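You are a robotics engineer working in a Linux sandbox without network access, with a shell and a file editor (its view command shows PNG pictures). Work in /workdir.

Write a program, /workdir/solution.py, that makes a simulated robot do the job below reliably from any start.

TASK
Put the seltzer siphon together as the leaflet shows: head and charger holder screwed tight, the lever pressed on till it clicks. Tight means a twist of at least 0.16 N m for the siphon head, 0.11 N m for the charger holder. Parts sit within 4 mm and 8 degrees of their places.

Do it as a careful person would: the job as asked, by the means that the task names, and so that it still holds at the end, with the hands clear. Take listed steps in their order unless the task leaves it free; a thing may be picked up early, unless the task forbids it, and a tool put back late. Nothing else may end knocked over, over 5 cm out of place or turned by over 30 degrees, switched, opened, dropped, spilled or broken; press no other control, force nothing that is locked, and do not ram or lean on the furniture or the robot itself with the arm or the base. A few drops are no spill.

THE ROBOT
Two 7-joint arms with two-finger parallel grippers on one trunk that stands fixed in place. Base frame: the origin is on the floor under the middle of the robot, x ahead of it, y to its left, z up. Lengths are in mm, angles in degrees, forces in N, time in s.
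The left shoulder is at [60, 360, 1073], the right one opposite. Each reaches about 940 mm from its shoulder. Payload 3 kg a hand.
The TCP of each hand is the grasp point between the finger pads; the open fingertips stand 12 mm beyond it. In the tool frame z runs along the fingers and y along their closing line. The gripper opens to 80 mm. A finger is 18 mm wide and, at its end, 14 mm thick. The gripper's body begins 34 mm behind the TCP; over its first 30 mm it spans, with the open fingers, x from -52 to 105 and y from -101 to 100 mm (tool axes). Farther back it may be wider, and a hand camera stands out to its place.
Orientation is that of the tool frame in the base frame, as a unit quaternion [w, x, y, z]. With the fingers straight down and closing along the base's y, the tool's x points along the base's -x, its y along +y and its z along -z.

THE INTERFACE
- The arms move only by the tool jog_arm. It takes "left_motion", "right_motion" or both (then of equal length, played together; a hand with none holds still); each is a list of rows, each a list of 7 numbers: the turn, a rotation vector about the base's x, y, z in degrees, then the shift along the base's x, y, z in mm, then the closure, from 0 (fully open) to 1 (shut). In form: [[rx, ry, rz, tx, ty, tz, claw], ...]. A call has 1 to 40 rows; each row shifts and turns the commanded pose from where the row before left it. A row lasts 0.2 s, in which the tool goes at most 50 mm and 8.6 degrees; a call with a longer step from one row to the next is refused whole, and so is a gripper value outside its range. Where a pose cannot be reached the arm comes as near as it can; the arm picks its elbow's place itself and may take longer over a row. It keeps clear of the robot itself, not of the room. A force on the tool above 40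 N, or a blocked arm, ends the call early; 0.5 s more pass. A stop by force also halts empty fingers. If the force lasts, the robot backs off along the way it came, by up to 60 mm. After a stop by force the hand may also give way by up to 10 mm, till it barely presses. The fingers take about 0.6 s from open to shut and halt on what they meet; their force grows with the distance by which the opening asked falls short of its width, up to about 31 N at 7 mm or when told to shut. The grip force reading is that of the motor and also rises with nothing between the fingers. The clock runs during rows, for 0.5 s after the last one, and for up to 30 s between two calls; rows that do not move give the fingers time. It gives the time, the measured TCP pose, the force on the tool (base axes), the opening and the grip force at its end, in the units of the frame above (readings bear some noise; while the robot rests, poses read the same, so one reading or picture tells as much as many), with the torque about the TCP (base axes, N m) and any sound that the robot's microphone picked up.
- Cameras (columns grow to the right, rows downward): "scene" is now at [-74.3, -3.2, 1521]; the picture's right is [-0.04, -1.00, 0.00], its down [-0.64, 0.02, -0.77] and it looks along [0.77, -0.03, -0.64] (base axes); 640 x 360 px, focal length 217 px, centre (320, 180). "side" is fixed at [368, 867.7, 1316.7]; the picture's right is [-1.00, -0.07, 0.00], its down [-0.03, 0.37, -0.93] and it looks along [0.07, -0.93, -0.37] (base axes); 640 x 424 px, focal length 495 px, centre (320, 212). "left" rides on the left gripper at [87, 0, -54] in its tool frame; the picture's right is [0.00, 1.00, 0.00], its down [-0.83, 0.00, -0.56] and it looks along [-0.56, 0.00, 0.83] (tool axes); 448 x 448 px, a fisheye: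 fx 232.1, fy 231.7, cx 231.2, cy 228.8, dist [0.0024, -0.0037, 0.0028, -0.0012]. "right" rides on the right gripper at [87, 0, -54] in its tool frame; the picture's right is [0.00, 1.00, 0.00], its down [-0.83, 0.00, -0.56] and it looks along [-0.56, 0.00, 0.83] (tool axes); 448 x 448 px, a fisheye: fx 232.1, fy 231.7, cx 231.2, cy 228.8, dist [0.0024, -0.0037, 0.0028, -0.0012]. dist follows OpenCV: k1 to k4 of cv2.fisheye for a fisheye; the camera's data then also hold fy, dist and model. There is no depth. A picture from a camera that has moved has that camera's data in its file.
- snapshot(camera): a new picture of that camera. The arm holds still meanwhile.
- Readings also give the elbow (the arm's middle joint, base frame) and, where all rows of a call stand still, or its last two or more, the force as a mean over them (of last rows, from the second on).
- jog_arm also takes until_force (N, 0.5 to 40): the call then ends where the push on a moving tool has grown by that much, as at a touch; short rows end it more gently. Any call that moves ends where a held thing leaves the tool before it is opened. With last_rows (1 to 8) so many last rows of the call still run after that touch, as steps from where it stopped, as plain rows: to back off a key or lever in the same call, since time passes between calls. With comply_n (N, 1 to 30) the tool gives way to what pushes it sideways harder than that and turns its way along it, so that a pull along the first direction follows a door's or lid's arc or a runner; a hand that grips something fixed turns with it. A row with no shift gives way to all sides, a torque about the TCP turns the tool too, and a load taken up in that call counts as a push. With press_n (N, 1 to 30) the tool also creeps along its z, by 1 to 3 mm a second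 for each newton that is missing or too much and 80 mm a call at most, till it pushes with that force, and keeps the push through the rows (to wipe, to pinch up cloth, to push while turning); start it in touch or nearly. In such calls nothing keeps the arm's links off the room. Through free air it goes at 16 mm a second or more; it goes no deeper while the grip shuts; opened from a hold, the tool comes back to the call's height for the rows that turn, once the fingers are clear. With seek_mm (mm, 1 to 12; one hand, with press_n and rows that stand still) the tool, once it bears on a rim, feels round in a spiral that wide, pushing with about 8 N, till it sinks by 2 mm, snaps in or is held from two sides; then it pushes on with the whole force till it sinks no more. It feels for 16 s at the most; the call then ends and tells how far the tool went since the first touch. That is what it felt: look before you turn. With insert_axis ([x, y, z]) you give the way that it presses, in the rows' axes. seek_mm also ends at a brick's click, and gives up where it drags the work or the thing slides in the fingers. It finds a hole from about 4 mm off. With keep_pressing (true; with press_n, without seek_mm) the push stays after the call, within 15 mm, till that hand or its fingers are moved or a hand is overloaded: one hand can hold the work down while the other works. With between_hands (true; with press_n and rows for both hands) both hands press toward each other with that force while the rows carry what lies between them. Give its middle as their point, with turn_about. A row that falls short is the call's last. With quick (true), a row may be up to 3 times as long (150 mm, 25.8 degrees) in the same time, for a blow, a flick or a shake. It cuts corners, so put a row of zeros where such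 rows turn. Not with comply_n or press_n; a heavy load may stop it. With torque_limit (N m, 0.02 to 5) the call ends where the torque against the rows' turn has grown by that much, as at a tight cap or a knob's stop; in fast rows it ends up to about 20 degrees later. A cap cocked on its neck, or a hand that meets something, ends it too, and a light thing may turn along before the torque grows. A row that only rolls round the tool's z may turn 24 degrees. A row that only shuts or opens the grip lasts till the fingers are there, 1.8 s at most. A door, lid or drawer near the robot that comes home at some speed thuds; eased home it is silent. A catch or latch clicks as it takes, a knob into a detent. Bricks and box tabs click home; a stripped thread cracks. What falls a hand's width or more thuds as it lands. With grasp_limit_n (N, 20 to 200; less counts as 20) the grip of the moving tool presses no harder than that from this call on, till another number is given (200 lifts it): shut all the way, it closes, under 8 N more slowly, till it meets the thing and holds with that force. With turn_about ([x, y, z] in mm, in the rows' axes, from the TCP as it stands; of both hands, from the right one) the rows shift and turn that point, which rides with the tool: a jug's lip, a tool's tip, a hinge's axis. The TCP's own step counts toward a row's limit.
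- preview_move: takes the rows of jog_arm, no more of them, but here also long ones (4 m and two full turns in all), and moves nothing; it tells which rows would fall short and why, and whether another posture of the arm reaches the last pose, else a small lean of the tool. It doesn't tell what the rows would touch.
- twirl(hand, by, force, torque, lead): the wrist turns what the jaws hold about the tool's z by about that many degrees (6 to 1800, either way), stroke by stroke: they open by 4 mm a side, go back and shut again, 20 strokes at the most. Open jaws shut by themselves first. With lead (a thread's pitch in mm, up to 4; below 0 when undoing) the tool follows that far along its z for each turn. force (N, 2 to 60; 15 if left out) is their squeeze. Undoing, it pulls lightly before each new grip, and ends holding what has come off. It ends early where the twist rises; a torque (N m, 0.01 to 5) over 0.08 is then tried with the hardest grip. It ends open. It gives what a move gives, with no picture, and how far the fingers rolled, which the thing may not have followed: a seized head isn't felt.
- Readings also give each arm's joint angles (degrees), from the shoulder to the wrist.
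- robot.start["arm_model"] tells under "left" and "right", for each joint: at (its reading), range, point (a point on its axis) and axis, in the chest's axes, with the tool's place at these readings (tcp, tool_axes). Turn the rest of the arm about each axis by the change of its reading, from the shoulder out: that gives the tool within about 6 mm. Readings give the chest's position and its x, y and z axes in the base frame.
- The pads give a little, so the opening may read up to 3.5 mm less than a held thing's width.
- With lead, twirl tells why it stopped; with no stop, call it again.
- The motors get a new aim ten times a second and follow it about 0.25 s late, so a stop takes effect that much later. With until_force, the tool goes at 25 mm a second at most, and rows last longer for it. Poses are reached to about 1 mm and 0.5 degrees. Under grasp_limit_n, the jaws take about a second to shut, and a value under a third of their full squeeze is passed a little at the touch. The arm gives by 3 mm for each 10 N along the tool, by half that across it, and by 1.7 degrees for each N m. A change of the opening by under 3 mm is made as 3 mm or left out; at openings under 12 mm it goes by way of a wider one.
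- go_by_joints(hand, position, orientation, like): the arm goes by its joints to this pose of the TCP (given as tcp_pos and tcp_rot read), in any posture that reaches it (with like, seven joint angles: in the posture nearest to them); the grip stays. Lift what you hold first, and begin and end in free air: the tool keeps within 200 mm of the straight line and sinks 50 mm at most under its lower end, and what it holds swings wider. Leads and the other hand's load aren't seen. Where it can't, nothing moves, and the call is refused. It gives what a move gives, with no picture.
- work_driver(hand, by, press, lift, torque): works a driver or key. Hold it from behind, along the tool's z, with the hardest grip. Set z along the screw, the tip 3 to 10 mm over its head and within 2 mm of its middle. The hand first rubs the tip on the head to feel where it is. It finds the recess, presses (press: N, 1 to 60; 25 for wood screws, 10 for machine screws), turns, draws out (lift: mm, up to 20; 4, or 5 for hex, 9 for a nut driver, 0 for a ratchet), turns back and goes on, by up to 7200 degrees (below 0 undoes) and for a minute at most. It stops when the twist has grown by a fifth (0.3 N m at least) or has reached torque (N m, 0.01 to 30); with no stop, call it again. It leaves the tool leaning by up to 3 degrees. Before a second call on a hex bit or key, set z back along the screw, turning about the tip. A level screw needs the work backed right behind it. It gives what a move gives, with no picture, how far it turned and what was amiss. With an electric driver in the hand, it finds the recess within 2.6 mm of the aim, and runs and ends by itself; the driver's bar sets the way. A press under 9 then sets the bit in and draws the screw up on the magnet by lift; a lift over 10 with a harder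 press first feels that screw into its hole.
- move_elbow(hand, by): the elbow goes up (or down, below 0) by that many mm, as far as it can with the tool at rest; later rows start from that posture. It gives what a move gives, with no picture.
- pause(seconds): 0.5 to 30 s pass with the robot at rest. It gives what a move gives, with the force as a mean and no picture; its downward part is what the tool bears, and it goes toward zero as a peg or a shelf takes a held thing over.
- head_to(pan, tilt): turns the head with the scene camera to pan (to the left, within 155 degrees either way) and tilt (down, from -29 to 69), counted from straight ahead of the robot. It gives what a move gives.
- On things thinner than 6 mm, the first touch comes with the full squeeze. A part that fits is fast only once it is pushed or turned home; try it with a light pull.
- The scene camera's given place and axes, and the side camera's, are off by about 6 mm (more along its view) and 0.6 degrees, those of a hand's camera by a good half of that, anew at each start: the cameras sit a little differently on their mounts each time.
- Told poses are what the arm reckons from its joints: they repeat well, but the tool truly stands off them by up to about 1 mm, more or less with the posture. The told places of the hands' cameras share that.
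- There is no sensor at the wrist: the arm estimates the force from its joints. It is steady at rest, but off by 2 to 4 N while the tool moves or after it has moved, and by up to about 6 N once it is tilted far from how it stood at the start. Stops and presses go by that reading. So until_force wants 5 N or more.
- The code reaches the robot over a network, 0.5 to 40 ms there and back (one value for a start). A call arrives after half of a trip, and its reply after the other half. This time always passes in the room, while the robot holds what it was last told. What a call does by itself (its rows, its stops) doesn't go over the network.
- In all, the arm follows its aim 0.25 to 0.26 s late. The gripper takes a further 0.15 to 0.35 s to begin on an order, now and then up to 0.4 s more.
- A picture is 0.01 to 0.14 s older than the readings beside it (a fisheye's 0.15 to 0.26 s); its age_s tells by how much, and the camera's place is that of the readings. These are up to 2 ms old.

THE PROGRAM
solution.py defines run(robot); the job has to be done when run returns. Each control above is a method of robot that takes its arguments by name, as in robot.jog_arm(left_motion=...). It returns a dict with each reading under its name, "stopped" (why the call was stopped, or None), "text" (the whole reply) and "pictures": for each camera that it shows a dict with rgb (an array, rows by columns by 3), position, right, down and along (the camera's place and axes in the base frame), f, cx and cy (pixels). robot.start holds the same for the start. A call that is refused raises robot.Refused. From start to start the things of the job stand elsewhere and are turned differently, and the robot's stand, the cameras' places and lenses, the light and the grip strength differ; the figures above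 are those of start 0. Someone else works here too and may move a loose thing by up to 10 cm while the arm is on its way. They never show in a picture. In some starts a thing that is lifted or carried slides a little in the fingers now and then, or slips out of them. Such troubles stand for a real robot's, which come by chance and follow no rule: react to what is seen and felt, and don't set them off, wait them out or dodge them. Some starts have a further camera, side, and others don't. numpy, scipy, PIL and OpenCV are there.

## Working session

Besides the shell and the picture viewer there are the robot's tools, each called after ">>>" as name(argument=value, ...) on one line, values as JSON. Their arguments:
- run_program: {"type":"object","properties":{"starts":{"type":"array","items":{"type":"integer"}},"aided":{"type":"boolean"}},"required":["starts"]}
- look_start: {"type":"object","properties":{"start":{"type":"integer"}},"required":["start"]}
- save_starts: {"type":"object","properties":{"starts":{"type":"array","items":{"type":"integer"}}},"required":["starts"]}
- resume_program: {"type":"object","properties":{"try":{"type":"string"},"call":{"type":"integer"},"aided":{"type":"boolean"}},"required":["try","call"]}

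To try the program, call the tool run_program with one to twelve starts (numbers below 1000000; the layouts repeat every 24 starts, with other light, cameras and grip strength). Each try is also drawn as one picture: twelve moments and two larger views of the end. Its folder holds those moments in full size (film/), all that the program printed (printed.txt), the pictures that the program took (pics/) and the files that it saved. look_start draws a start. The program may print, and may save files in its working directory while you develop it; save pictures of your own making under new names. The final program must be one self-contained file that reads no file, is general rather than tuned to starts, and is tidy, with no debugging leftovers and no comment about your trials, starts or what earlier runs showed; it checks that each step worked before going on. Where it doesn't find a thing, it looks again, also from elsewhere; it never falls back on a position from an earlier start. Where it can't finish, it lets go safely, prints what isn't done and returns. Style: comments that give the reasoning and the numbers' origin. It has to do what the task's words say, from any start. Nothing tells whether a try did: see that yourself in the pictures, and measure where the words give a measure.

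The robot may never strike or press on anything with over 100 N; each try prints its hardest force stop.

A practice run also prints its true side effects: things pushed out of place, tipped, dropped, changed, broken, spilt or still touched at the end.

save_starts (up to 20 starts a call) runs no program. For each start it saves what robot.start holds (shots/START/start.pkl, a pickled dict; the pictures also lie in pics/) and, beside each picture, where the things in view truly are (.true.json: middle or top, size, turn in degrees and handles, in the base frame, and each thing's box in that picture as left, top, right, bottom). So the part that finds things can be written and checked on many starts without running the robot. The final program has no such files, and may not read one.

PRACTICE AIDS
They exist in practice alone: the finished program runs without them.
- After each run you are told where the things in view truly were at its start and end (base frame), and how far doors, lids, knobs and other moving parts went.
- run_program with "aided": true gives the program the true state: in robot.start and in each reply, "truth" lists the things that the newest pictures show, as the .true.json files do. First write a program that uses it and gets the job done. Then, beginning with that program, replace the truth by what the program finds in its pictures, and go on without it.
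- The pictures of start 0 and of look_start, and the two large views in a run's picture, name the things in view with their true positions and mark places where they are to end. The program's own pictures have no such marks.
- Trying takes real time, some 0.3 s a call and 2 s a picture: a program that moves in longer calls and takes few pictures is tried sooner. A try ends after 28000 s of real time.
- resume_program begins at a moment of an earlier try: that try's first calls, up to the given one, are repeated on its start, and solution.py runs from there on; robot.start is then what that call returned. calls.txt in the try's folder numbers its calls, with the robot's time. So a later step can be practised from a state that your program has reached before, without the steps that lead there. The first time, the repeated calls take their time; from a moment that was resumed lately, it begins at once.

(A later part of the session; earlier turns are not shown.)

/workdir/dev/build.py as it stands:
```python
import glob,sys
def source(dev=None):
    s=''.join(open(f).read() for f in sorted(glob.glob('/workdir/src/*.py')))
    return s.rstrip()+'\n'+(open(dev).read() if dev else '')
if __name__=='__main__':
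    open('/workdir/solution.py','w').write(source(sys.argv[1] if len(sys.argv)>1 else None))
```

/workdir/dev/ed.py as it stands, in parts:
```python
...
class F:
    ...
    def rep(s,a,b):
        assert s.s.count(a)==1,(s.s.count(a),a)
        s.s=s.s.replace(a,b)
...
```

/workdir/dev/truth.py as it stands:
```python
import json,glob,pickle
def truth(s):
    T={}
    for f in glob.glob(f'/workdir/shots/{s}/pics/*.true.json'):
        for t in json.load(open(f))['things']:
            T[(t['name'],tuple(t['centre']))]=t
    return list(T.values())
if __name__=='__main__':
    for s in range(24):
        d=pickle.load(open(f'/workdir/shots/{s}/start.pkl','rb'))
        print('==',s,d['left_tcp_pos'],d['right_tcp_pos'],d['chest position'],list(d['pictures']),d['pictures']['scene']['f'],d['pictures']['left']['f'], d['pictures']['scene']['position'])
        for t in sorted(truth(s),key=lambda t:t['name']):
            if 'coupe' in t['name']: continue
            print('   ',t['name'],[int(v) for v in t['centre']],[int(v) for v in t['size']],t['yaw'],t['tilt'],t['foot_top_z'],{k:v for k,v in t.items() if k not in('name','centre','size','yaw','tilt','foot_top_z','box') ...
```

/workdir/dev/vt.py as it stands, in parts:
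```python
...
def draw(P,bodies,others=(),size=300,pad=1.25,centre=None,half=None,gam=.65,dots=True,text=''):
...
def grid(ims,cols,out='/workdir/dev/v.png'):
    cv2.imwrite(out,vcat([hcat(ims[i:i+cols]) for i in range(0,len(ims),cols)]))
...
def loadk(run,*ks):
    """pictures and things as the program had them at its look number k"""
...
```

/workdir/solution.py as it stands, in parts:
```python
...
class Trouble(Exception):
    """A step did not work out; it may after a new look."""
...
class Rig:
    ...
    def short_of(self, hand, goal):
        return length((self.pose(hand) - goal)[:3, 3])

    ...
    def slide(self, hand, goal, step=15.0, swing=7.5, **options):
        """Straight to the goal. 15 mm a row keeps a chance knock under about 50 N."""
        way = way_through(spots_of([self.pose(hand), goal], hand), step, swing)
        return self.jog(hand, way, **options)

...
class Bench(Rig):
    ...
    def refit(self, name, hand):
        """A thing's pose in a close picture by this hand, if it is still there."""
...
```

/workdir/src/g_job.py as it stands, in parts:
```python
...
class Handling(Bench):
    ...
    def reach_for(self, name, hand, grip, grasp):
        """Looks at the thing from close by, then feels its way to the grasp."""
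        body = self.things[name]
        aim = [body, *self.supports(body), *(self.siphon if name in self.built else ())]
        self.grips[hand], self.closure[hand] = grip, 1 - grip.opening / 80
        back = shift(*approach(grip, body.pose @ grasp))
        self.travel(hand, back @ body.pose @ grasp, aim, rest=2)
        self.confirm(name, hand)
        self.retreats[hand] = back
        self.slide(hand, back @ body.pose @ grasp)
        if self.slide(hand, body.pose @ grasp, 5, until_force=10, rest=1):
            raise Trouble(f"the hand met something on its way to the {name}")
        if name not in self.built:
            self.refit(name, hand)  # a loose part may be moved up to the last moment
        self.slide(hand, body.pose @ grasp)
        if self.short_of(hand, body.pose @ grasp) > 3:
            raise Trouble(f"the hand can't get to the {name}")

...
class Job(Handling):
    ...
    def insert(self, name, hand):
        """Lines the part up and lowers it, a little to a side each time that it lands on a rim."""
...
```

```bash
cd /workdir; python3 dev/build.py; for s in 192 197 180; do echo == $s; grep -v -e "stroke" -e "torque" runs/061_start$s/log.txt | grep -B7 -A7 "PRINT [a-z]*:" | sed -e 's/the force on the tool changed by as much as was asked; the commanded pose now li*/force/' -e 's/survey k\([0-9]*\).*\(holder [^;]*\).*\(lever .*\)/survey k\1 \2; \3/' | cut -c1-210; done
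```

```text
== 192
c26 t74  confirm k9 r bottle err[-0.8 -0.4 -0.2] [0.87]
c30 t80 take bottle right cost 37.6 at [ 805.4 -127.3  900.9  -68.9    0.1   -0.2] op 34.6 38.2
c33 t86    ! r stopped in row 7 (right hand): force  F [-0.8, -0.7, -1.0] 
c33 t88  sank [] at [687.3  59.8 901.1 -23.5   0.2   0. ] op 34.6
c36 t91  confirm k10 r bottle err[-0.3  0.2 -0.2] [0.94]
c39 t98  confirm k11 l sleeve err[-4.7  2.8  0.5] [0.87]
c42 t102 take sleeve left cost 2.1 at [823.4 167.4 793.7 -27.9   0.2 -23.6] op 50.9 0.2
c42 t102 PRINT sleeve: the sleeve isn't where it was
c66 t148 survey k20 holder err[-1.3  1.  -0.4] lean 90.0/90; lever err[-0.5 -0.4  0.5] dyaw 1.0
c68 t162  confirm k21 l sleeve err[-4.7  3.3  0.5] [0.8]
c71 t166 take sleeve left cost 2.1 at [824.2 168.3 794.7 -42.9  -0.  -23.9] op 50.9 0.1
c71 t166 PRINT sleeve: the sleeve isn't where it was
c95 t211 survey k30 holder err[-1.   1.  -0.4] lean 90.0/90; lever err[-0.6 -0.3  0.5] dyaw 1.0
c97 t229  confirm k31 l sleeve err[-0.9  0.1  0.5] [0.74]
c102 t234 take sleeve left cost 4.2 at [ 828.2  164.6  793.9 -222.6   -0.    12.1] op 24.3 38.1
c107 t252  sight k33 bottle err[-0.5 -0.4 -0.2] | sleeve err[-0.1 -0.1 -0.3] lean 1.7/1 slid [ 1.7  1.8 -2.   1.3 -1.1  0. ] [0.84, 0.63, 0.82, 0.63, 0.82, 0.63, 0.82]
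c111 t255  sight k34 bottle err[-0.5 -0.1 -0.2] | sleeve err[ 0.1  0.3 -0.3] lean 0.4/1 slid [ 1.9  2.  -2.   1.4 -1.3  0.2] [0.88, 0.8, 0.9, 0.81, 0.9, 0.8, 0.9]
c113 t261  sank [np.float64(27.8)] at [685.3  60.8 926.8  22.8  -0.   13.8] op 24.3
c117 t264  sight k35 bottle err[ 0.   0.5 -0.2] |  [0.9]
--
c300 t590    ! l stopped in row 19 (left hand): force  F [-0.4, 1.2, 0.4] 
c300 t595  sank [np.float64(4.3)] at [678.4 101.6 972.1 -47.6   0.1  -7.9] op 17.5
c304 t598  sight k67 head err[-1.1  0.2  0.3] dyaw -0.3 |  [0.93]
c304 t598  inspect charger err[-0.3  0.   0.4] True off [ 0.2 -0.1 -0.2] turn 0.5 [0.88]
c308 t619  confirm k68 r holder err[-0.3  0.7 -0.4] lean 90.0/90 [0.85]
c310 t620    ! r stopped in row 18 (right hand): the force on the tool changed by as much as was asked; the commanded pose now   F [-1.4, 0.0, -0.5] 
c310 t624 take holder right cost 11.2 at [836.5 -34.3 755.7  -5.6  20.2 -11.7] op 41.0 0.1
c310 t624 PRINT holder: the hand met something on its way to the holder
c332 t668 survey k76 holder err[-0.5  1.  -0.4] lean 90.0/90; lever err[-1.3  0.6 -0.5] dyaw -0.3
c334 t690  confirm k77 r holder err[ 0.1  0.5 -0.4] lean 90.0/90 [0.83]
c336 t691    ! r stopped in row 18 (right hand): the force on the tool changed by as much as was asked; the commanded pose now   F [0.7, 0.1, 1.0] 
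c336 t695 take holder right cost 13.1 at [836.6 -34.9 756.7 171.9 -20.5  23.1] op 41.0 0.0
c336 t695 PRINT holder: the hand met something on its way to the holder
c360 t744 survey k85 holder err[-1.   1.1 -0.4] lean 90.0/90; lever err[-1.6  0.8 -0.5] dyaw -0.3
c362 t767  confirm k86 r holder err[ 0.3  0.5 -0.4] lean 90.0/90 [0.74]
c367 t774 take holder right cost 16.3 at [856.7 -36.5 756.5 172.2 -20.6  23. ] op 30.0 38.1
c370 t777    ! r stopped in row 11 (right hand): the force on the tool changed by as much as was asked; the commanded pose now   F [0.3, 0.4, 0.0] 
c370 t780  sank [np.float64(-187.3)] at [ 654.5 -133.3  756.4  130.9  -20.9   22.8] op 30.0
c376 t795  confirm k88 r holder err[-0.5 -0.4 -0.4] lean 90.0/90 [1.0]
c381 t802 take holder right cost 5.7 at [ 639.6 -110.8  748.4  135.3    0.2   34.8] op 30.8 38.1
== 197
c278 t515  sight k56 head err[-0.   2.7  0.3] dyaw 1.4 | holder err[-0.1  2.4 -0.8] lean 0.4/1 slid [ 2.4 -0.8 -0.2 -0.4 -1.3 -1.8] [0.92, 0.75, 0.67, 0.78, 0.66, 0.76, 0.65, 0.77, 0.66, 0.77, 0.66, 0.36, 0.46,
c282 t519  sight k57 head err[0.4 3.6 0.3] dyaw 2.1 | holder err[-0.4  4.1 -1.1] lean 2.5/2 slid [ 1.7  0.4 -0.3 -0.   0.9  1.4] [0.89, 0.61, 0.71, 0.76, 0.69, 0.76, 0.7, 0.74, 0.71, 0.47, 0.51, 0.34, 0.38, 0.3
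c285 t521  sight k58 head err[-0.   4.4  0.3] dyaw 0.9 | holder err[-0.3  3.1 -0.3] lean 0.4/1 slid [ 1.7 -0.  -0.1 -0.1  0.8  0.1] [0.89, 0.76, 0.66, 0.74, 0.66, 0.61, 0.56, 0.6, 0.58, 0.6, 0.58, 0.24, 0.39, 0
c287 t523    ! r stopped in row 10 (right hand): the force on the tool changed by as much as was asked; the commanded pose now   F [-0.8, 0.1, 0.7] 
c287 t525  sank [np.float64(3.5)] at [ 616.7 -171.2  975.6   76.6   -0.1  -55.7] op 30.9
c291 t528  sight k59 head err[-0.4  3.6  0.3] dyaw 1.7 |  [0.92]
c291 t528  inspect holder err[-6.3  6.3 -0.3] lean 0.9/0 False off [-5.6  0.9  4.2] turn 0.9 [0.55]
c291 t528 PRINT holder: the holder doesn't sit in its place
c315 t580 survey k67 holder err[-8.   2.8 -0.3] lean 0.9/0; lever err[-0.8 -0.5 -0.5] dyaw -1.1
c319 t591  sight k68 head err[ 0.4 -1.   0.3] dyaw 0.8 |  [0.97]
c319 t591  inspect holder err[ 0.3  0.  -0.2] True off [-2.5  0.5  3.2] turn 0.6 [0.66]
c321 t591  sight k69 head err[ 0.4 -1.   0.3] dyaw 0.9 |  [0.98]
c321 t591  inspect holder err[ 0.2  0.  -0.2] True off [-0.5  0.1  2.7] turn 0.3 [0.83]
c325 t604  confirm k70 l bottle err[-0.4  0.8 -0.2] [0.66]
c331 t615  confirm k71 r holder err[-1.   1.  -0.2] [0.59]
== 180
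c208 t385  confirm k38 r lever err[ 1.7 -1.8  0.5] dyaw 0.4 [0.81]
c213 t392 take lever right cost 1.1 at [ 635.6 -214.7  744.4   46.5   -0.2    0.2] op 18.3 31.2
c218 t404  sight k40 head err[ 1.9 -0.9  0.3] dyaw -0.4 | lever err[2.5 0.2 0.2] dyaw -2.9 lean 1.5/0 slid [-1.5  0.3 -0.5  0.   1.4 -1.9] [0.9, 0.48, 0.49, 0.48, 0.49, 0.48, 0.49, 0.31, 0.41, 0.47, 0.49, 0.27,
c221 t406  sight k41 head err[ 1.4 -1.4  0.3] dyaw -0.2 | lever err[ 2.4 -0.7  0.5] dyaw -1.4 lean 0.7/1 slid [-0.8  0.3 -0.2  0.   0.8 -1.1] [0.91, 0.4, 0.48, 0.4, 0.48, 0.39, 0.47, 0.43, 0.48, 0.39, 0.48, 0.2
c225 t410  sight k42 head err[ 1.6 -0.9  0.3] dyaw -0.4 | lever err[ 1.9 -0.2 -0.5] dyaw -2.0 lean 0.2/1 slid [-1.7  0.2 -0.7  0.   1.2 -1.2] [0.94, 0.58, 0.53, 0.55, 0.52, 0.55, 0.52, 0.55, 0.52, 0.54, 0.52, 0
c227 t413  sank [np.float64(2.8)] at [699.4  -2.9 967.6 129.7  -0.1   0.8] op 18.3
c229 t413  sight k43 head err[ 1.7 -1.   0.3] dyaw -0.3 | lever err[ 0.6 -0.4 -0.9] dyaw -0.1 lean 0.4/1 slid [-1.7  0.1 -0.7  0.   0.5  0.2] [0.95, 0.35, 0.35, 0.35, 0.35, 0.27, 0.4, 0.3, 0.39, 0.38, 0.31, 0.0
c229 t413 PRINT lever: the part can't be made out in the fingers
c243 t443 survey k47 holder err[ 1.1 -0.6 -0.4] lean 90.0/90; lever err[ 2.5 -2.1 -0.2] dyaw -0.8
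c247 t459  sight k48 head err[ 2.4 -1.3  0.3] dyaw -0.4 | lever err[ 1.2 -1.4  0.1] dyaw 0.2 slid [-1.1  0.2 -0.4  0.   0.7  1. ] [0.9, 0.45, 0.5, 0.46, 0.5, 0.46, 0.5, 0.41, 0.46, 0.45, 0.5, 0.17, 0.34, 0.12, 
c251 t463  sight k49 head err[ 2.  -0.9  0.3] dyaw -0.1 | lever err[ 0.8 -0.4 -0.5] dyaw 1.1 slid [-2.4  0.1 -1.2  0.   0.9  1.4] [0.93, 0.52, 0.52, 0.51, 0.51, 0.51, 0.51, 0.51, 0.51, 0.5, 0.51, 0.33, 0.41, 0.
c254 t464  sight k50 head err[ 2.2 -1.5  0.3] dyaw -0.4 | lever err[ 0.7  0.1 -0.7] dyaw 0.6 lean 0.1/1 slid [-2.9  0.2 -1.3  0.   1.   1.5] [0.93, 0.5, 0.51, 0.46, 0.49, 0.5, 0.51, 0.44, 0.48, 0.49, 0.51, 0.34
c256 t468  sank [np.float64(3.2)] at [700.4  -4.  968.6 127.1  -0.    1.1] op 18.3
c258 t468  sight k51 head err[ 1.2 -0.9  0.3] dyaw -1.4 | lever err[ 10.2 -11.4 -15.3] dyaw -1.1 lean 36.6/1 slid [ 13.    0.1  -1.9   0.  -35.5  -0.1] [0.93, 0.36, 0.35, 0.35, 0.35, 0.29, 0.26, 0.3, 0.35, 0.34
c261 t470  sight k52 head err[ 2.1 -1.4  0.3] dyaw -1.5 | lever err[ 0.8 -1.2 -0.1] dyaw 0.1 lean 0.4/1 slid [-1.4  0.2 -0.5  0.   0.7  1. ] [0.93, 0.31, 0.2, 0.44, 0.48, 0.46, 0.49, 0.38, 0.42, 0.48, 0.5, 0.21
```

```bash
cd /workdir/dev; grep -e "sight k43" -e "sight k51" -e "sight k55" -e "sight k54" ../runs/061_start180/log.txt | cut -c1-420; cat > t81.py <<'E'
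from vt import *
ims=[]
for run,k,n in (('061_start180',43,'lever'),('061_start180',51,'lever'),('061_start192',11,'sleeve'),('061_start192',12,'sleeve'),('061_start197',59,'holder')):
    P,B,d=loadk(run,k)
    for p in P: ims.append(draw(p,[B[n]],[b for b in B.values() if b is not B[n]],pad=1.8,text='%s k%d %s'%(run[-3:],k,p.hand)))
grid(ims,4)
E
python3 t81.py
```

```text
c229 t413  sight k43 head err[ 1.7 -1.   0.3] dyaw -0.3 | lever err[ 0.6 -0.4 -0.9] dyaw -0.1 lean 0.4/1 slid [-1.7  0.1 -0.7  0.   0.5  0.2] [0.95, 0.35, 0.35, 0.35, 0.35, 0.27, 0.4, 0.3, 0.39, 0.38, 0.31, 0.04, 0.38, 0.33, 0.25, 0.15, 0.25, 0.34, 0.27]
c258 t468  sight k51 head err[ 1.2 -0.9  0.3] dyaw -1.4 | lever err[ 10.2 -11.4 -15.3] dyaw -1.1 lean 36.6/1 slid [ 13.    0.1  -1.9   0.  -35.5  -0.1] [0.93, 0.36, 0.35, 0.35, 0.35, 0.29, 0.26, 0.3, 0.35, 0.34, 0.28, 0.18, 0.44, 0.33, 0.28, 0.43, 0.41, 0.26, 0.22]
c268 t476  sight k54 head err[ 1.6 -1.8  0.3] dyaw -1.0 | lever err[ 0.7 -1.3 -0.9] dyaw 0.2 lean 0.5/1 slid [-1.9  0.1 -0.9  0.   0.7  0.6] [0.93, 0.49, 0.52, 0.48, 0.51, 0.48, 0.51, 0.47, 0.51, 0.49, 0.52, 0.25, 0.38, 0.02, 0.34, 0.31, 0.42, 0.1, 0.38]
c272 t479  sight k55 head err[ 1.4 -0.2  0.3] dyaw -1.3 | lever err[ 0.1 -0.2 -1. ] dyaw 1.7 lean 1.4/0 slid [-2.   0.1 -1.4  0.  -0.7  2. ] [0.91, 0.49, 0.4, 0.46, 0.39, 0.48, 0.44, 0.48, 0.43, 0.37, 0.31, 0.06, 0.38, 0.36, 0.28, 0.39, 0.4, 0.21, 0.24]
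```

View /workdir/dev/v.png

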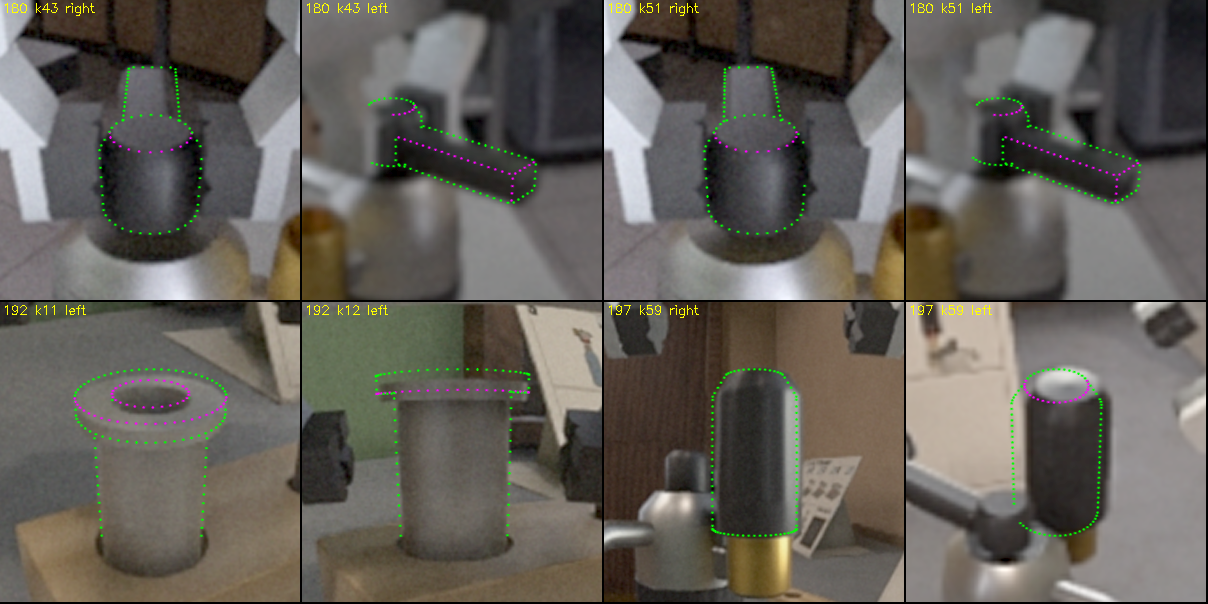

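```bash
cd /workdir; python3 - <<'E'
import sys; sys.path.insert(0,'dev')
from ed import F
with F('src/g_job.py') as f:
    f.rep('''        if self.slide(hand, body.pose @ grasp, 5, until_force=10, rest=1):
            raise Trouble(f"the hand met something on its way to the {name}")
        if name not in self.built:
            self.refit(name, hand)  # a loose part may be moved up to the last moment
        self.slide(hand, body.pose @ grasp)
''','''        touched = self.slide(hand, body.pose @ grasp, 5, until_force=10, rest=1)
        if touched and self.short_of(hand, body.pose @ grasp) > 2:  # else it is only the bench
            raise Trouble(f"the hand met something on its way to the {name}")
        if name not in self.built:
            self.refit(name, hand)  # a loose part may be moved up to the last moment
        if not touched:
            self.slide(hand, body.pose @ grasp)
''')
E
python3 dev/build.py; awk 'length>100' solution.py; python3 -c "import solution"; cp solution.py dev/solution_067.py; cp -r src dev/src_067
```

```text
(no output)
```

>>> run_program(starts=[204,205,206,207,208,209,210,211,212,213,214,215])

```text
start 204: the program ran to its end; ended at 800 s after 407 calls; force stops 0; side effects: none; picture: runs/067_start204/film.png
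truly, at the start (base frame, mm): siphon body middle [633.0, -67.0, 819.0], turned 149.0 degrees; neck sleeve middle [844.0, 221.0, 779.0], turned -69.0 degrees; red seal middle [765.0, 150.0, 752.0], turned -111.0 degrees; riser tube middle [864.0, 170.0, 825.0], turned -69.0 degrees; soda charger middle [612.0, 60.0, 762.0], turned 4.0 degrees; siphon head middle [747.0, -119.0, 762.0], turned -6.0 degrees; siphon lever middle [649.0, -197.0, 738.0], turned -134.0 degrees; charger holder middle [794.0, -255.0, 746.0], turned 88.0 degrees; dark shelf ring middle [660.0, -500.0, 747.0], turned -90.0 degrees; shelf rest middle [660.0, -500.0, 736.0], turned -90.0 degrees
truly, at the end (base frame, mm): siphon body middle [699.0, -2.0, 819.0], turned 145.0 degrees; neck sleeve middle [699.0, -2.0, 882.0], turned -77.0 degrees; red seal middle [700.0, -4.0, 914.0], turned -112.0 degrees; riser tube middle [700.0, -3.0, 846.0], turned -74.0 degrees; soda charger middle [731.0, 22.0, 950.0], turned 38.0 degrees; siphon head middle [722.0, -9.0, 928.0], turned -52.0 degrees; siphon lever middle [686.0, 14.0, 959.0], turned -52.0 degrees; charger holder middle [731.0, 22.0, 962.0], turned -112.0 degrees; gold-rimmed coupe middle [635.0, 550.0, 774.0], turned -90.0 degrees; dark shelf ring middle [660.0, -500.0, 747.0], turned -90.0 degrees; gold-rimmed coupe middle [735.0, 455.0, 774.0], turned -90.0 degrees; shelf rest middle [660.0, -500.0, 736.0], turned -90.0 degrees; gold-rimmed coupe middle [735.0, 550.0, 774.0], turned -90.0 degrees; gold-rimmed coupe middle [635.0, 645.0, 774.0], turned -90.0 degrees
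truly, parts that move: light switch rocker turns from -7 (shut) to 7 (open) degrees: 7 at the start, 7 to 7 on the way, 7 at the end
The head is tight: 0.53 N m after 725 degrees.
lever: the right hand didn't arrive: stopped in row 18 (right hand): the held thing left the tool; the commanded pose is now the measured one
The holder is tight: 0.62 N m after 721 degrees.
The siphon is put together.

start 205: the program ran to its end; ended at 789 s after 409 calls; force stops 0; side effects: none; picture: runs/067_start205/film.png
truly, at the start (base frame, mm): siphon body middle [807.0, -131.0, 819.0], turned 164.0 degrees; neck sleeve middle [772.0, 200.0, 779.0], turned -89.0 degrees; red seal middle [596.0, -9.0, 752.0], turned -90.0 degrees; riser tube middle [773.0, 145.0, 825.0], turned -89.0 degrees; soda charger middle [707.0, 149.0, 762.0], turned 46.0 degrees; siphon head middle [641.0, -222.0, 762.0], turned 84.0 degrees; siphon lever middle [776.0, -19.0, 738.0], turned 143.0 degrees; charger holder middle [770.0, -231.0, 746.0], turned 134.0 degrees; gold-rimmed coupe middle [735.0, 355.0, 774.0], turned -90.0 degrees; drying block middle [773.0, 145.0, 750.0], turned -89.0 degrees; gold-rimmed coupe middle [635.0, 450.0, 774.0], turned -90.0 degrees; gold-rimmed coupe middle [735.0, 450.0, 774.0], turned -90.0 degrees; gold-rimmed coupe middle [835.0, 450.0, 774.0], turned -90.0 degrees; drying peg middle [596.0, -9.0, 743.0], turned -90.0 degrees; gold-rimmed coupe middle [635.0, 545.0, 774.0], turned -90.0 degrees; gold-rimmed coupe middle [735.0, 545.0, 774.0], turned -90.0 degrees
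truly, at the end (base frame, mm): siphon body middle [701.0, -1.0, 819.0], turned 151.0 degrees; neck sleeve middle [701.0, -2.0, 882.0], turned -126.0 degrees; riser tube middle [701.0, -1.0, 846.0], turned -95.0 degrees; soda charger middle [692.0, 37.0, 950.0], turned 2.0 degrees; siphon head middle [717.0, 17.0, 928.0], turned 13.0 degrees; siphon lever middle [680.0, -6.0, 959.0], turned 12.0 degrees; charger holder middle [692.0, 37.0, 962.0], turned -120.0 degrees; gold-rimmed coupe middle [635.0, 450.0, 774.0], turned -90.0 degrees; gold-rimmed coupe middle [635.0, 545.0, 774.0], turned -90.0 degrees; gold-rimmed coupe middle [735.0, 355.0, 774.0], turned -90.0 degrees; gold-rimmed coupe middle [735.0, 450.0, 774.0], turned -90.0 degrees; gold-rimmed coupe middle [735.0, 545.0, 774.0], turned -90.0 degrees; dark shelf ring middle [660.0, -600.0, 747.0], turned -90.0 degrees; shelf rest middle [660.0, -600.0, 736.0], turned -90.0 degrees
The head is tight: 0.37 N m after 728 degrees.
holder: the part has slipped out of the fingers
The holder is tight: 0.42 N m after 739 degrees.
The siphon is put together.

start 206: the program ran to its end; ended at 923 s after 490 calls; force stops 0; side effects: none; picture: runs/067_start206/film.png
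truly, at the start (base frame, mm): siphon body middle [621.0, 118.0, 819.0], turned 99.0 degrees; neck sleeve middle [797.0, 294.0, 779.0], turned -76.0 degrees; red seal middle [778.0, 106.0, 752.0], turned -79.0 degrees; riser tube middle [811.0, 241.0, 825.0], turned -76.0 degrees; soda charger middle [815.0, 7.0, 762.0], turned 176.0 degrees; siphon head middle [798.0, -133.0, 762.0], turned -14.0 degrees; siphon lever middle [644.0, -54.0, 738.0], turned 97.0 degrees; charger holder middle [679.0, 36.0, 746.0], turned -29.0 degrees; gold-rimmed coupe middle [735.0, 455.0, 774.0], turned -90.0 degrees; gold-rimmed coupe middle [635.0, 550.0, 774.0], turned -90.0 degrees
truly, at the end (base frame, mm): siphon body middle [697.0, -3.0, 819.0], turned 96.0 degrees; neck sleeve middle [696.0, -2.0, 882.0], turned -114.0 degrees; red seal middle [695.0, -2.0, 914.0], turned -75.0 degrees; riser tube middle [696.0, -3.0, 846.0], turned -74.0 degrees; soda charger middle [683.0, 34.0, 950.0], turned 178.0 degrees; siphon head middle [710.0, 17.0, 928.0], turned 22.0 degrees; siphon lever middle [677.0, -11.0, 959.0], turned 23.0 degrees; charger holder middle [682.0, 34.0, 962.0], turned 132.0 degrees; gold-rimmed coupe middle [635.0, 550.0, 774.0], turned -90.0 degrees; dark shelf ring middle [660.0, -500.0, 747.0], turned -90.0 degrees; gold-rimmed coupe middle [735.0, 455.0, 774.0], turned -90.0 degrees; shelf rest middle [660.0, -500.0, 736.0], turned -90.0 degrees; gold-rimmed coupe middle [735.0, 550.0, 774.0], turned -90.0 degrees; gold-rimmed coupe middle [635.0, 645.0, 774.0], turned -90.0 degrees
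tube: the tube doesn't sit in its place
The head is tight: 0.35 N m after 717 degrees.
The holder is tight: 0.57 N m after 745 degrees.
The siphon is put together.

start 207: the program ran to its end; ended at 955 s after 485 calls; force stops 0; side effects: none; picture: runs/067_start207/film.png
truly, at the start (base frame, mm): siphon body middle [609.0, 29.0, 819.0], turned 158.0 degrees; neck sleeve middle [829.0, 265.0, 779.0], turned -110.0 degrees; red seal middle [688.0, 117.0, 752.0], turned -123.0 degrees; riser tube middle [810.0, 213.0, 825.0], turned -110.0 degrees; soda charger middle [741.0, -27.0, 762.0], turned 37.0 degrees; siphon head middle [666.0, -334.0, 762.0], turned 151.0 degrees; siphon lever middle [626.0, -126.0, 738.0], turned 175.0 degrees; charger holder middle [827.0, 41.0, 746.0], turned 137.0 degrees; drying peg middle [688.0, 117.0, 743.0], turned -123.0 degrees; dark shelf ring middle [660.0, -500.0, 747.0], turned -90.0 degrees; drying block middle [810.0, 213.0, 750.0], turned -110.0 degrees; shelf rest middle [660.0, -500.0, 736.0], turned -90.0 degrees; gold-rimmed coupe middle [735.0, 455.0, 774.0], turned -90.0 degrees
truly, at the end (base frame, mm): siphon body middle [653.0, 1.0, 819.0], turned 158.0 degrees; neck sleeve middle [653.0, 2.0, 882.0], turned -88.0 degrees; red seal middle [652.0, 2.0, 914.0], turned -124.0 degrees; riser tube middle [653.0, 1.0, 846.0], turned -115.0 degrees; soda charger middle [623.0, -25.0, 950.0], turned 13.0 degrees; siphon head middle [630.0, 6.0, 928.0], turned 131.0 degrees; siphon lever middle [667.0, -15.0, 959.0], turned 132.0 degrees; charger holder middle [623.0, -25.0, 962.0], turned 60.0 degrees; gold-rimmed coupe middle [635.0, 550.0, 774.0], turned -90.0 degrees;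 dark shelf ring middle [660.0, -500.0, 747.0], turned -90.0 degrees; gold-rimmed coupe middle [735.0, 455.0, 774.0], turned -90.0 degrees; shelf rest middle [660.0, -500.0, 736.0], turned -90.0 degrees; gold-rimmed coupe middle [735.0, 550.0, 774.0], turned -90.0 degrees; gold-rimmed coupe middle [635.0, 645.0, 774.0], turned -90.0 degrees
head: the head isn't where it was
head: the right hand didn't arrive: stopped in row 7 (right hand): the held thing left the tool; the commanded pose is now the measured one
The head is tight: 0.72 N m after 723 degrees.
charger: the part can't be made out in the fingers
The holder is tight: 0.56 N m after 732 degrees.
The siphon is put together.

start 208: the program ran to its end; ended at 624 s after 335 calls; force stops 0; side effects: none; picture: runs/067_start208/film.png
truly, at the start (base frame, mm): siphon body middle [781.0, -71.0, 819.0], turned 165.0 degrees; neck sleeve middle [796.0, 211.0, 779.0], turned -79.0 degrees; red seal middle [678.0, 145.0, 752.0], turned -96.0 degrees; riser tube middle [807.0, 157.0, 825.0], turned -79.0 degrees; soda charger middle [581.0, 72.0, 762.0], turned -16.0 degrees; siphon head middle [660.0, -35.0, 762.0], turned 110.0 degrees; siphon lever middle [648.0, -269.0, 738.0], turned -58.0 degrees; charger holder middle [875.0, -104.0, 746.0], turned -174.0 degrees; drying peg middle [678.0, 145.0, 743.0], turned -96.0 degrees
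truly, at the end (base frame, mm): siphon body middle [718.0, 39.0, 819.0], turned -157.0 degrees; neck sleeve middle [718.0, 38.0, 882.0], turned -81.0 degrees; red seal middle [719.0, 39.0, 914.0], turned -103.0 degrees; riser tube middle [719.0, 39.0, 846.0], turned -99.0 degrees; soda charger middle [679.0, 35.0, 950.0], turned 4.0 degrees; siphon head middle [703.0, 56.0, 928.0], turned 95.0 degrees; siphon lever middle [720.0, 17.0, 959.0], turned 95.0 degrees; charger holder middle [679.0, 35.0, 962.0], turned -145.0 degrees; gold-rimmed coupe middle [635.0, 500.0, 774.0], turned -90.0 degrees; gold-rimmed coupe middle [735.0, 405.0, 774.0], turned -90.0 degrees; gold-rimmed coupe middle [635.0, 595.0, 774.0], turned -90.0 degrees; gold-rimmed coupe middle [735.0, 500.0, 774.0], turned -90.0 degrees; dark shelf ring middle [660.0, -550.0, 747.0], turned -90.0 degrees; shelf rest middle [660.0, -550.0, 736.0], turned -90.0 degrees; gold-rimmed coupe middle [735.0, 595.0, 774.0], turned -90.0 degrees
The head is tight: 0.34 N m after 719 degrees.
The holder is tight: 0.39 N m after 725 degrees.
The siphon is put together.

start 209: the program ran to its end; ended at 663 s after 345 calls; force stops 0; side effects: none; picture: runs/067_start209/film.png
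truly, at the start (base frame, mm): siphon body middle [721.0, -8.0, 819.0], turned -86.0 degrees; neck sleeve middle [825.0, -33.0, 779.0], turned -87.0 degrees; red seal middle [672.0, -161.0, 752.0], turned -73.0 degrees; riser tube middle [828.0, -88.0, 825.0], turned -87.0 degrees; soda charger middle [806.0, 62.0, 762.0], turned 103.0 degrees; siphon head middle [800.0, -602.0, 762.0], turned -127.0 degrees; siphon lever middle [766.0, -170.0, 738.0], turned -83.0 degrees; charger holder middle [752.0, -266.0, 746.0], turned -102.0 degrees; gold-rimmed coupe middle [635.0, 250.0, 774.0], turned -90.0 degrees; gold-rimmed coupe middle [735.0, 155.0, 774.0], turned -90.0 degrees; gold-rimmed coupe middle [735.0, 250.0, 774.0], turned -90.0 degrees; gold-rimmed coupe middle [635.0, 345.0, 774.0], turned -90.0 degrees; gold-rimmed coupe middle [735.0, 345.0, 774.0], turned -90.0 degrees; gold-rimmed coupe middle [835.0, 250.0, 774.0], turned -90.0 degrees; gold-rimmed coupe middle [835.0, 345.0, 774.0], turned -90.0 degrees; drying peg middle [672.0, -161.0, 743.0], turned -73.0 degrees
truly, at the end (base frame, mm): siphon body middle [621.0, -39.0, 819.0], turned -94.0 degrees; neck sleeve middle [621.0, -39.0, 882.0], turned -92.0 degrees; red seal middle [621.0, -40.0, 914.0], turned -41.0 degrees; riser tube middle [622.0, -39.0, 846.0], turned -49.0 degrees; soda charger middle [660.0, -32.0, 950.0], turned 161.0 degrees; siphon head middle [638.0, -56.0, 928.0], turned -80.0 degrees; siphon lever middle [617.0, -19.0, 959.0], turned -78.0 degrees; charger holder middle [660.0, -33.0, 962.0], turned -138.0 degrees; gold-rimmed coupe middle [635.0, 345.0, 774.0], turned -90.0 degrees; gold-rimmed coupe middle [635.0, 250.0, 774.0], turned -90.0 degrees; gold-rimmed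 coupe middle [735.0, 345.0, 774.0], turned -90.0 degrees; gold-rimmed coupe middle [735.0, 250.0, 774.0], turned -90.0 degrees
The head is tight: 0.38 N m after 734 degrees.
The holder is tight: 0.43 N m after 723 degrees.
The siphon is put together.

start 210: the program ran to its end; ended at 679 s after 363 calls; force stops 0; side effects: none; picture: runs/067_start210/film.png
truly, at the start (base frame, mm): siphon body middle [658.0, 66.0, 819.0], turned 74.0 degrees; neck sleeve middle [812.0, 189.0, 779.0], turned -80.0 degrees; red seal middle [739.0, 145.0, 752.0], turned -104.0 degrees; riser tube middle [822.0, 135.0, 825.0], turned -80.0 degrees; soda charger middle [775.0, 16.0, 762.0], turned -93.0 degrees; siphon head middle [697.0, -265.0, 762.0], turned 176.0 degrees; siphon lever middle [730.0, -132.0, 738.0], turned -171.0 degrees; charger holder middle [809.0, -61.0, 746.0], turned 70.0 degrees; gold-rimmed coupe middle [735.0, 455.0, 774.0], turned -90.0 degrees; dark shelf ring middle [660.0, -500.0, 747.0], turned -90.0 degrees; gold-rimmed coupe middle [635.0, 550.0, 774.0], turned -90.0 degrees; shelf rest middle [660.0, -500.0, 736.0], turned -90.0 degrees
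truly, at the end (base frame, mm): siphon body middle [617.0, 42.0, 819.0], turned 73.0 degrees; neck sleeve middle [616.0, 41.0, 882.0], turned -67.0 degrees; red seal middle [615.0, 42.0, 914.0], turned -91.0 degrees; riser tube middle [617.0, 42.0, 846.0], turned -85.0 degrees; soda charger middle [588.0, 15.0, 950.0], turned -137.0 degrees; siphon head middle [594.0, 46.0, 928.0], turned 133.0 degrees; siphon lever middle [631.0, 26.0, 959.0], turned 131.0 degrees; charger holder middle [588.0, 15.0, 962.0], turned -139.0 degrees; gold-rimmed coupe middle [635.0, 550.0, 774.0], turned -90.0 degrees; dark shelf ring middle [660.0, -500.0, 747.0], turned -90.0 degrees; gold-rimmed coupe middle [735.0, 455.0, 774.0], turned -90.0 degrees; shelf rest middle [660.0, -500.0, 736.0], turned -90.0 degrees; gold-rimmed coupe middle [735.0, 550.0, 774.0], turned -90.0 degrees; gold-rimmed coupe middle [635.0, 645.0, 774.0], turned -90.0 degrees
The head is tight: 0.72 N m after 725 degrees.
The holder is tight: 0.48 N m after 724 degrees.
The siphon is put together.

start 211: the program ran to its end; ended at 750 s after 394 calls; force stops 0; side effects: none; picture: runs/067_start211/film.png
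truly, at the start (base frame, mm): siphon body middle [766.0, -73.0, 819.0], turned -71.0 degrees; neck sleeve middle [825.0, 164.0, 779.0], turned -95.0 degrees; red seal middle [683.0, 36.0, 752.0], turned -65.0 degrees; riser tube middle [821.0, 109.0, 825.0], turned -95.0 degrees; soda charger middle [756.0, 0.0, 762.0], turned -44.0 degrees; siphon head middle [783.0, -221.0, 762.0], turned -50.0 degrees; siphon lever middle [586.0, -20.0, 738.0], turned -65.0 degrees; charger holder middle [877.0, -224.0, 746.0], turned -104.0 degrees; drying peg middle [683.0, 36.0, 743.0], turned -65.0 degrees; drying block middle [820.0, 109.0, 750.0], turned -95.0 degrees; dark shelf ring middle [660.0, -500.0, 747.0], turned -90.0 degrees
truly, at the end (base frame, mm): siphon body middle [619.0, 138.0, 819.0], turned -76.0 degrees; neck sleeve middle [619.0, 139.0, 882.0], turned -106.0 degrees; red seal middle [618.0, 139.0, 914.0], turned -90.0 degrees; riser tube middle [619.0, 138.0, 846.0], turned -98.0 degrees; soda charger middle [643.0, 168.0, 950.0], turned -69.0 degrees; siphon head middle [642.0, 137.0, 928.0], turned -39.0 degrees; siphon lever middle [602.0, 151.0, 959.0], turned -39.0 degrees; charger holder middle [644.0, 169.0, 962.0], turned -130.0 degrees; gold-rimmed coupe middle [635.0, 550.0, 774.0], turned -90.0 degrees; dark shelf ring middle [660.0, -500.0, 747.0], turned -90.0 degrees; gold-rimmed coupe middle [735.0, 455.0, 774.0], turned -90.0 degrees; shelf rest middle [660.0, -500.0, 736.0], turned -90.0 degrees; gold-rimmed coupe middle [735.0, 550.0, 774.0], turned -90.0 degrees; gold-rimmed coupe middle [635.0, 645.0, 774.0], turned -90.0 degrees
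The head is tight: 0.38 N m after 725 degrees.
The holder is tight: 0.57 N m after 743 degrees.
The siphon is put together.

start 212: the program ran to its end; ended at 807 s after 406 calls; force stops 0; side effects: none; picture: runs/067_start212/film.png
truly, at the start (base frame, mm): siphon body middle [655.0, 143.0, 819.0], turned 11.0 degrees; neck sleeve middle [811.0, 208.0, 779.0], turned -89.0 degrees; red seal middle [652.0, -34.0, 752.0], turned -119.0 degrees; riser tube middle [812.0, 153.0, 825.0], turned -89.0 degrees; soda charger middle [737.0, -158.0, 762.0], turned -101.0 degrees; siphon head middle [808.0, -129.0, 762.0], turned 91.0 degrees; siphon lever middle [746.0, -367.0, 738.0], turned -90.0 degrees; charger holder middle [840.0, -377.0, 746.0], turned -142.0 degrees; gold-rimmed coupe middle [735.0, 355.0, 774.0], turned -90.0 degrees; drying block middle [812.0, 153.0, 750.0], turned -89.0 degrees; drying peg middle [652.0, -34.0, 743.0], turned -119.0 degrees; gold-rimmed coupe middle [635.0, 450.0, 774.0], turned -90.0 degrees; gold-rimmed coupe middle [735.0, 450.0, 774.0], turned -90.0 degrees
truly, at the end (base frame, mm): siphon body middle [681.0, 62.0, 819.0], turned 9.0 degrees; neck sleeve middle [680.0, 63.0, 882.0], turned -99.0 degrees; riser tube middle [680.0, 63.0, 846.0], turned -79.0 degrees; soda charger middle [648.0, 40.0, 950.0], turned -36.0 degrees; siphon head middle [658.0, 70.0, 928.0], turned 124.0 degrees; siphon lever middle [692.0, 45.0, 959.0], turned 123.0 degrees; charger holder middle [648.0, 40.0, 962.0], turned 1.0 degrees; gold-rimmed coupe middle [635.0, 450.0, 774.0], turned -90.0 degrees; gold-rimmed coupe middle [635.0, 545.0, 774.0], turned -90.0 degrees; gold-rimmed coupe middle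 [735.0, 355.0, 774.0], turned -90.0 degrees; gold-rimmed coupe middle [735.0, 450.0, 774.0], turned -90.0 degrees; gold-rimmed coupe middle [735.0, 545.0, 774.0], turned -90.0 degrees; dark shelf ring middle [660.0, -600.0, 747.0], turned -90.0 degrees; shelf rest middle [660.0, -600.0, 736.0], turned -90.0 degrees
The head is tight: 0.31 N m after 728 degrees.
lever: the lever isn't where it was
holder: the right hand didn't arrive: stopped in row 6 (right hand): the held thing left the tool; the commanded pose is now the measured one
The holder is tight: 0.30 N m after 723 degrees.
The siphon is put together.

start 213: the program ran to its end; ended at 769 s after 385 calls; force stops 0; side effects: none; picture: runs/067_start213/film.png
truly, at the start (base frame, mm): siphon body middle [742.0, -104.0, 819.0], turned -11.0 degrees; neck sleeve middle [766.0, 318.0, 779.0], turned -90.0 degrees; red seal middle [692.0, 142.0, 752.0], turned -107.0 degrees; riser tube middle [766.0, 263.0, 825.0], turned -90.0 degrees; soda charger middle [628.0, -56.0, 762.0], turned -16.0 degrees; siphon head middle [655.0, 38.0, 762.0], turned -125.0 degrees; siphon lever middle [822.0, 54.0, 738.0], turned 28.0 degrees; charger holder middle [798.0, -212.0, 746.0], turned 145.0 degrees; dark shelf ring middle [660.0, -500.0, 747.0], turned -90.0 degrees; shelf rest middle [660.0, -500.0, 736.0], turned -90.0 degrees; drying block middle [766.0, 263.0, 750.0], turned -90.0 degrees; gold-rimmed coupe middle [735.0, 455.0, 774.0], turned -90.0 degrees; drying peg middle [692.0, 142.0, 743.0], turned -107.0 degrees
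truly, at the end (base frame, mm): siphon body middle [657.0, -17.0, 819.0], turned -23.0 degrees; neck sleeve middle [657.0, -18.0, 882.0], turned -114.0 degrees; red seal middle [657.0, -16.0, 914.0], turned -105.0 degrees; riser tube middle [658.0, -16.0, 846.0], turned -162.0 degrees; soda charger middle [681.0, -47.0, 950.0], turned -22.0 degrees; siphon head middle [650.0, -39.0, 928.0], turned -142.0 degrees; siphon lever middle [674.0, -4.0, 959.0], turned -142.0 degrees; charger holder middle [681.0, -48.0, 962.0], turned -99.0 degrees; gold-rimmed coupe middle [635.0, 550.0, 774.0], turned -90.0 degrees; dark shelf ring middle [660.0, -500.0, 747.0], turned -90.0 degrees; gold-rimmed coupe middle [735.0, 455.0, 774.0], turned -90.0 degrees; shelf rest middle [660.0, -500.0, 736.0], turned -90.0 degrees; gold-rimmed coupe middle [735.0, 550.0, 774.0], turned -90.0 degrees; gold-rimmed coupe middle [635.0, 645.0, 774.0], turned -90.0 degrees
The head is tight: 0.51 N m after 717 degrees.
holder: the holder isn't where it was
The holder is tight: 0.34 N m after 757 degrees.
The siphon is put together.

start 214: the program ran to its end; ended at 771 s after 399 calls; force stops 0; side effects: none; picture: runs/067_start214/film.png
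truly, at the start (base frame, mm): siphon body middle [636.0, -177.0, 819.0], turned -91.0 degrees; neck sleeve middle [861.0, 116.0, 779.0], turned -100.0 degrees; red seal middle [724.0, 14.0, 752.0], turned -126.0 degrees; riser tube middle [853.0, 62.0, 825.0], turned -100.0 degrees; soda charger middle [813.0, -175.0, 762.0], turned -127.0 degrees; siphon head middle [751.0, -265.0, 762.0], turned 143.0 degrees; siphon lever middle [729.0, -88.0, 738.0], turned 55.0 degrees; charger holder middle [623.0, -50.0, 746.0], turned 98.0 degrees; gold-rimmed coupe middle [685.0, 400.0, 774.0], turned -90.0 degrees; drying peg middle [724.0, 14.0, 743.0], turned -126.0 degrees; gold-rimmed coupe middle [785.0, 305.0, 774.0], turned -90.0 degrees
truly, at the end (base frame, mm): siphon body middle [665.0, 98.0, 819.0], turned -91.0 degrees; neck sleeve middle [666.0, 98.0, 882.0], turned -92.0 degrees; red seal middle [665.0, 98.0, 914.0], turned 147.0 degrees; riser tube middle [665.0, 97.0, 846.0], turned -108.0 degrees; soda charger middle [637.0, 70.0, 950.0], turned -46.0 degrees; siphon head middle [642.0, 102.0, 928.0], turned 134.0 degrees; siphon lever middle [680.0, 82.0, 959.0], turned 134.0 degrees; charger holder middle [637.0, 70.0, 962.0], turned 166.0 degrees; gold-rimmed coupe middle [685.0, 400.0, 774.0], turned -90.0 degrees; gold-rimmed coupe middle [685.0, 495.0, 774.0], turned -90.0 degrees; gold-rimmed coupe middle [785.0, 400.0, 774.0], turned -90.0 degrees; gold-rimmed coupe middle [785.0, 305.0, 774.0], turned -90.0 degrees; gold-rimmed coupe middle [785.0, 495.0, 774.0], turned -90.0 degrees
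The head is tight: 0.58 N m after 729 degrees.
holder: the holder isn't where it was
The holder is tight: 0.52 N m after 731 degrees.
The siphon is put together.

start 215: the program ran to its end; ended at 786 s after 381 calls; force stops 0; side effects: none; picture: runs/067_start215/film.png
truly, at the start (base frame, mm): siphon body middle [801.0, -174.0, 819.0], turned -92.0 degrees; neck sleeve middle [787.0, 162.0, 779.0], turned -77.0 degrees; red seal middle [655.0, 59.0, 752.0], turned -100.0 degrees; riser tube middle [799.0, 108.0, 825.0], turned -77.0 degrees; soda charger middle [737.0, -61.0, 762.0], turned 176.0 degrees; siphon head middle [769.0, -309.0, 762.0], turned -169.0 degrees; siphon lever middle [625.0, -23.0, 738.0], turned -20.0 degrees; charger holder middle [803.0, -74.0, 746.0], turned -130.0 degrees; gold-rimmed coupe middle [735.0, 355.0, 774.0], turned -90.0 degrees; drying peg middle [655.0, 59.0, 743.0], turned -100.0 degrees; drying block middle [799.0, 108.0, 750.0], turned -77.0 degrees; gold-rimmed coupe middle [635.0, 450.0, 774.0], turned -90.0 degrees; gold-rimmed coupe middle [735.0, 450.0, 774.0], turned -90.0 degrees; gold-rimmed coupe middle [835.0, 450.0, 774.0], turned -90.0 degrees; gold-rimmed coupe middle [635.0, 545.0, 774.0], turned -90.0 degrees
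truly, at the end (base frame, mm): siphon body middle [596.0, 141.0, 819.0], turned -49.0 degrees; neck sleeve middle [596.0, 142.0, 882.0], turned -24.0 degrees; red seal middle [595.0, 143.0, 914.0], turned -109.0 degrees; riser tube middle [596.0, 142.0, 846.0], turned -134.0 degrees; soda charger middle [622.0, 112.0, 950.0], turned 163.0 degrees; siphon head middle [591.0, 118.0, 928.0], turned -137.0 degrees; siphon lever middle [611.0, 156.0, 959.0], turned -137.0 degrees; charger holder middle [622.0, 112.0, 962.0], turned -77.0 degrees; gold-rimmed coupe middle [635.0, 450.0, 774.0], turned -90.0 degrees; gold-rimmed coupe middle [635.0, 545.0, 774.0], turned -90.0 degrees; gold-rimmed coupe middle [735.0, 355.0, 774.0], turned -90.0 degrees; gold-rimmed coupe middle [735.0, 450.0, 774.0], turned -90.0 degrees; gold-rimmed coupe middle [735.0, 545.0, 774.0], turned -90.0 degrees; dark shelf ring middle [660.0, -600.0, 747.0], turned -90.0 degrees; shelf rest middle [660.0, -600.0, 736.0], turned -90.0 degrees
head: the head isn't where it was
The head is tight: 0.49 N m after 724 degrees.
The holder is tight: 0.58 N m after 722 degrees.
The siphon is put together.
```

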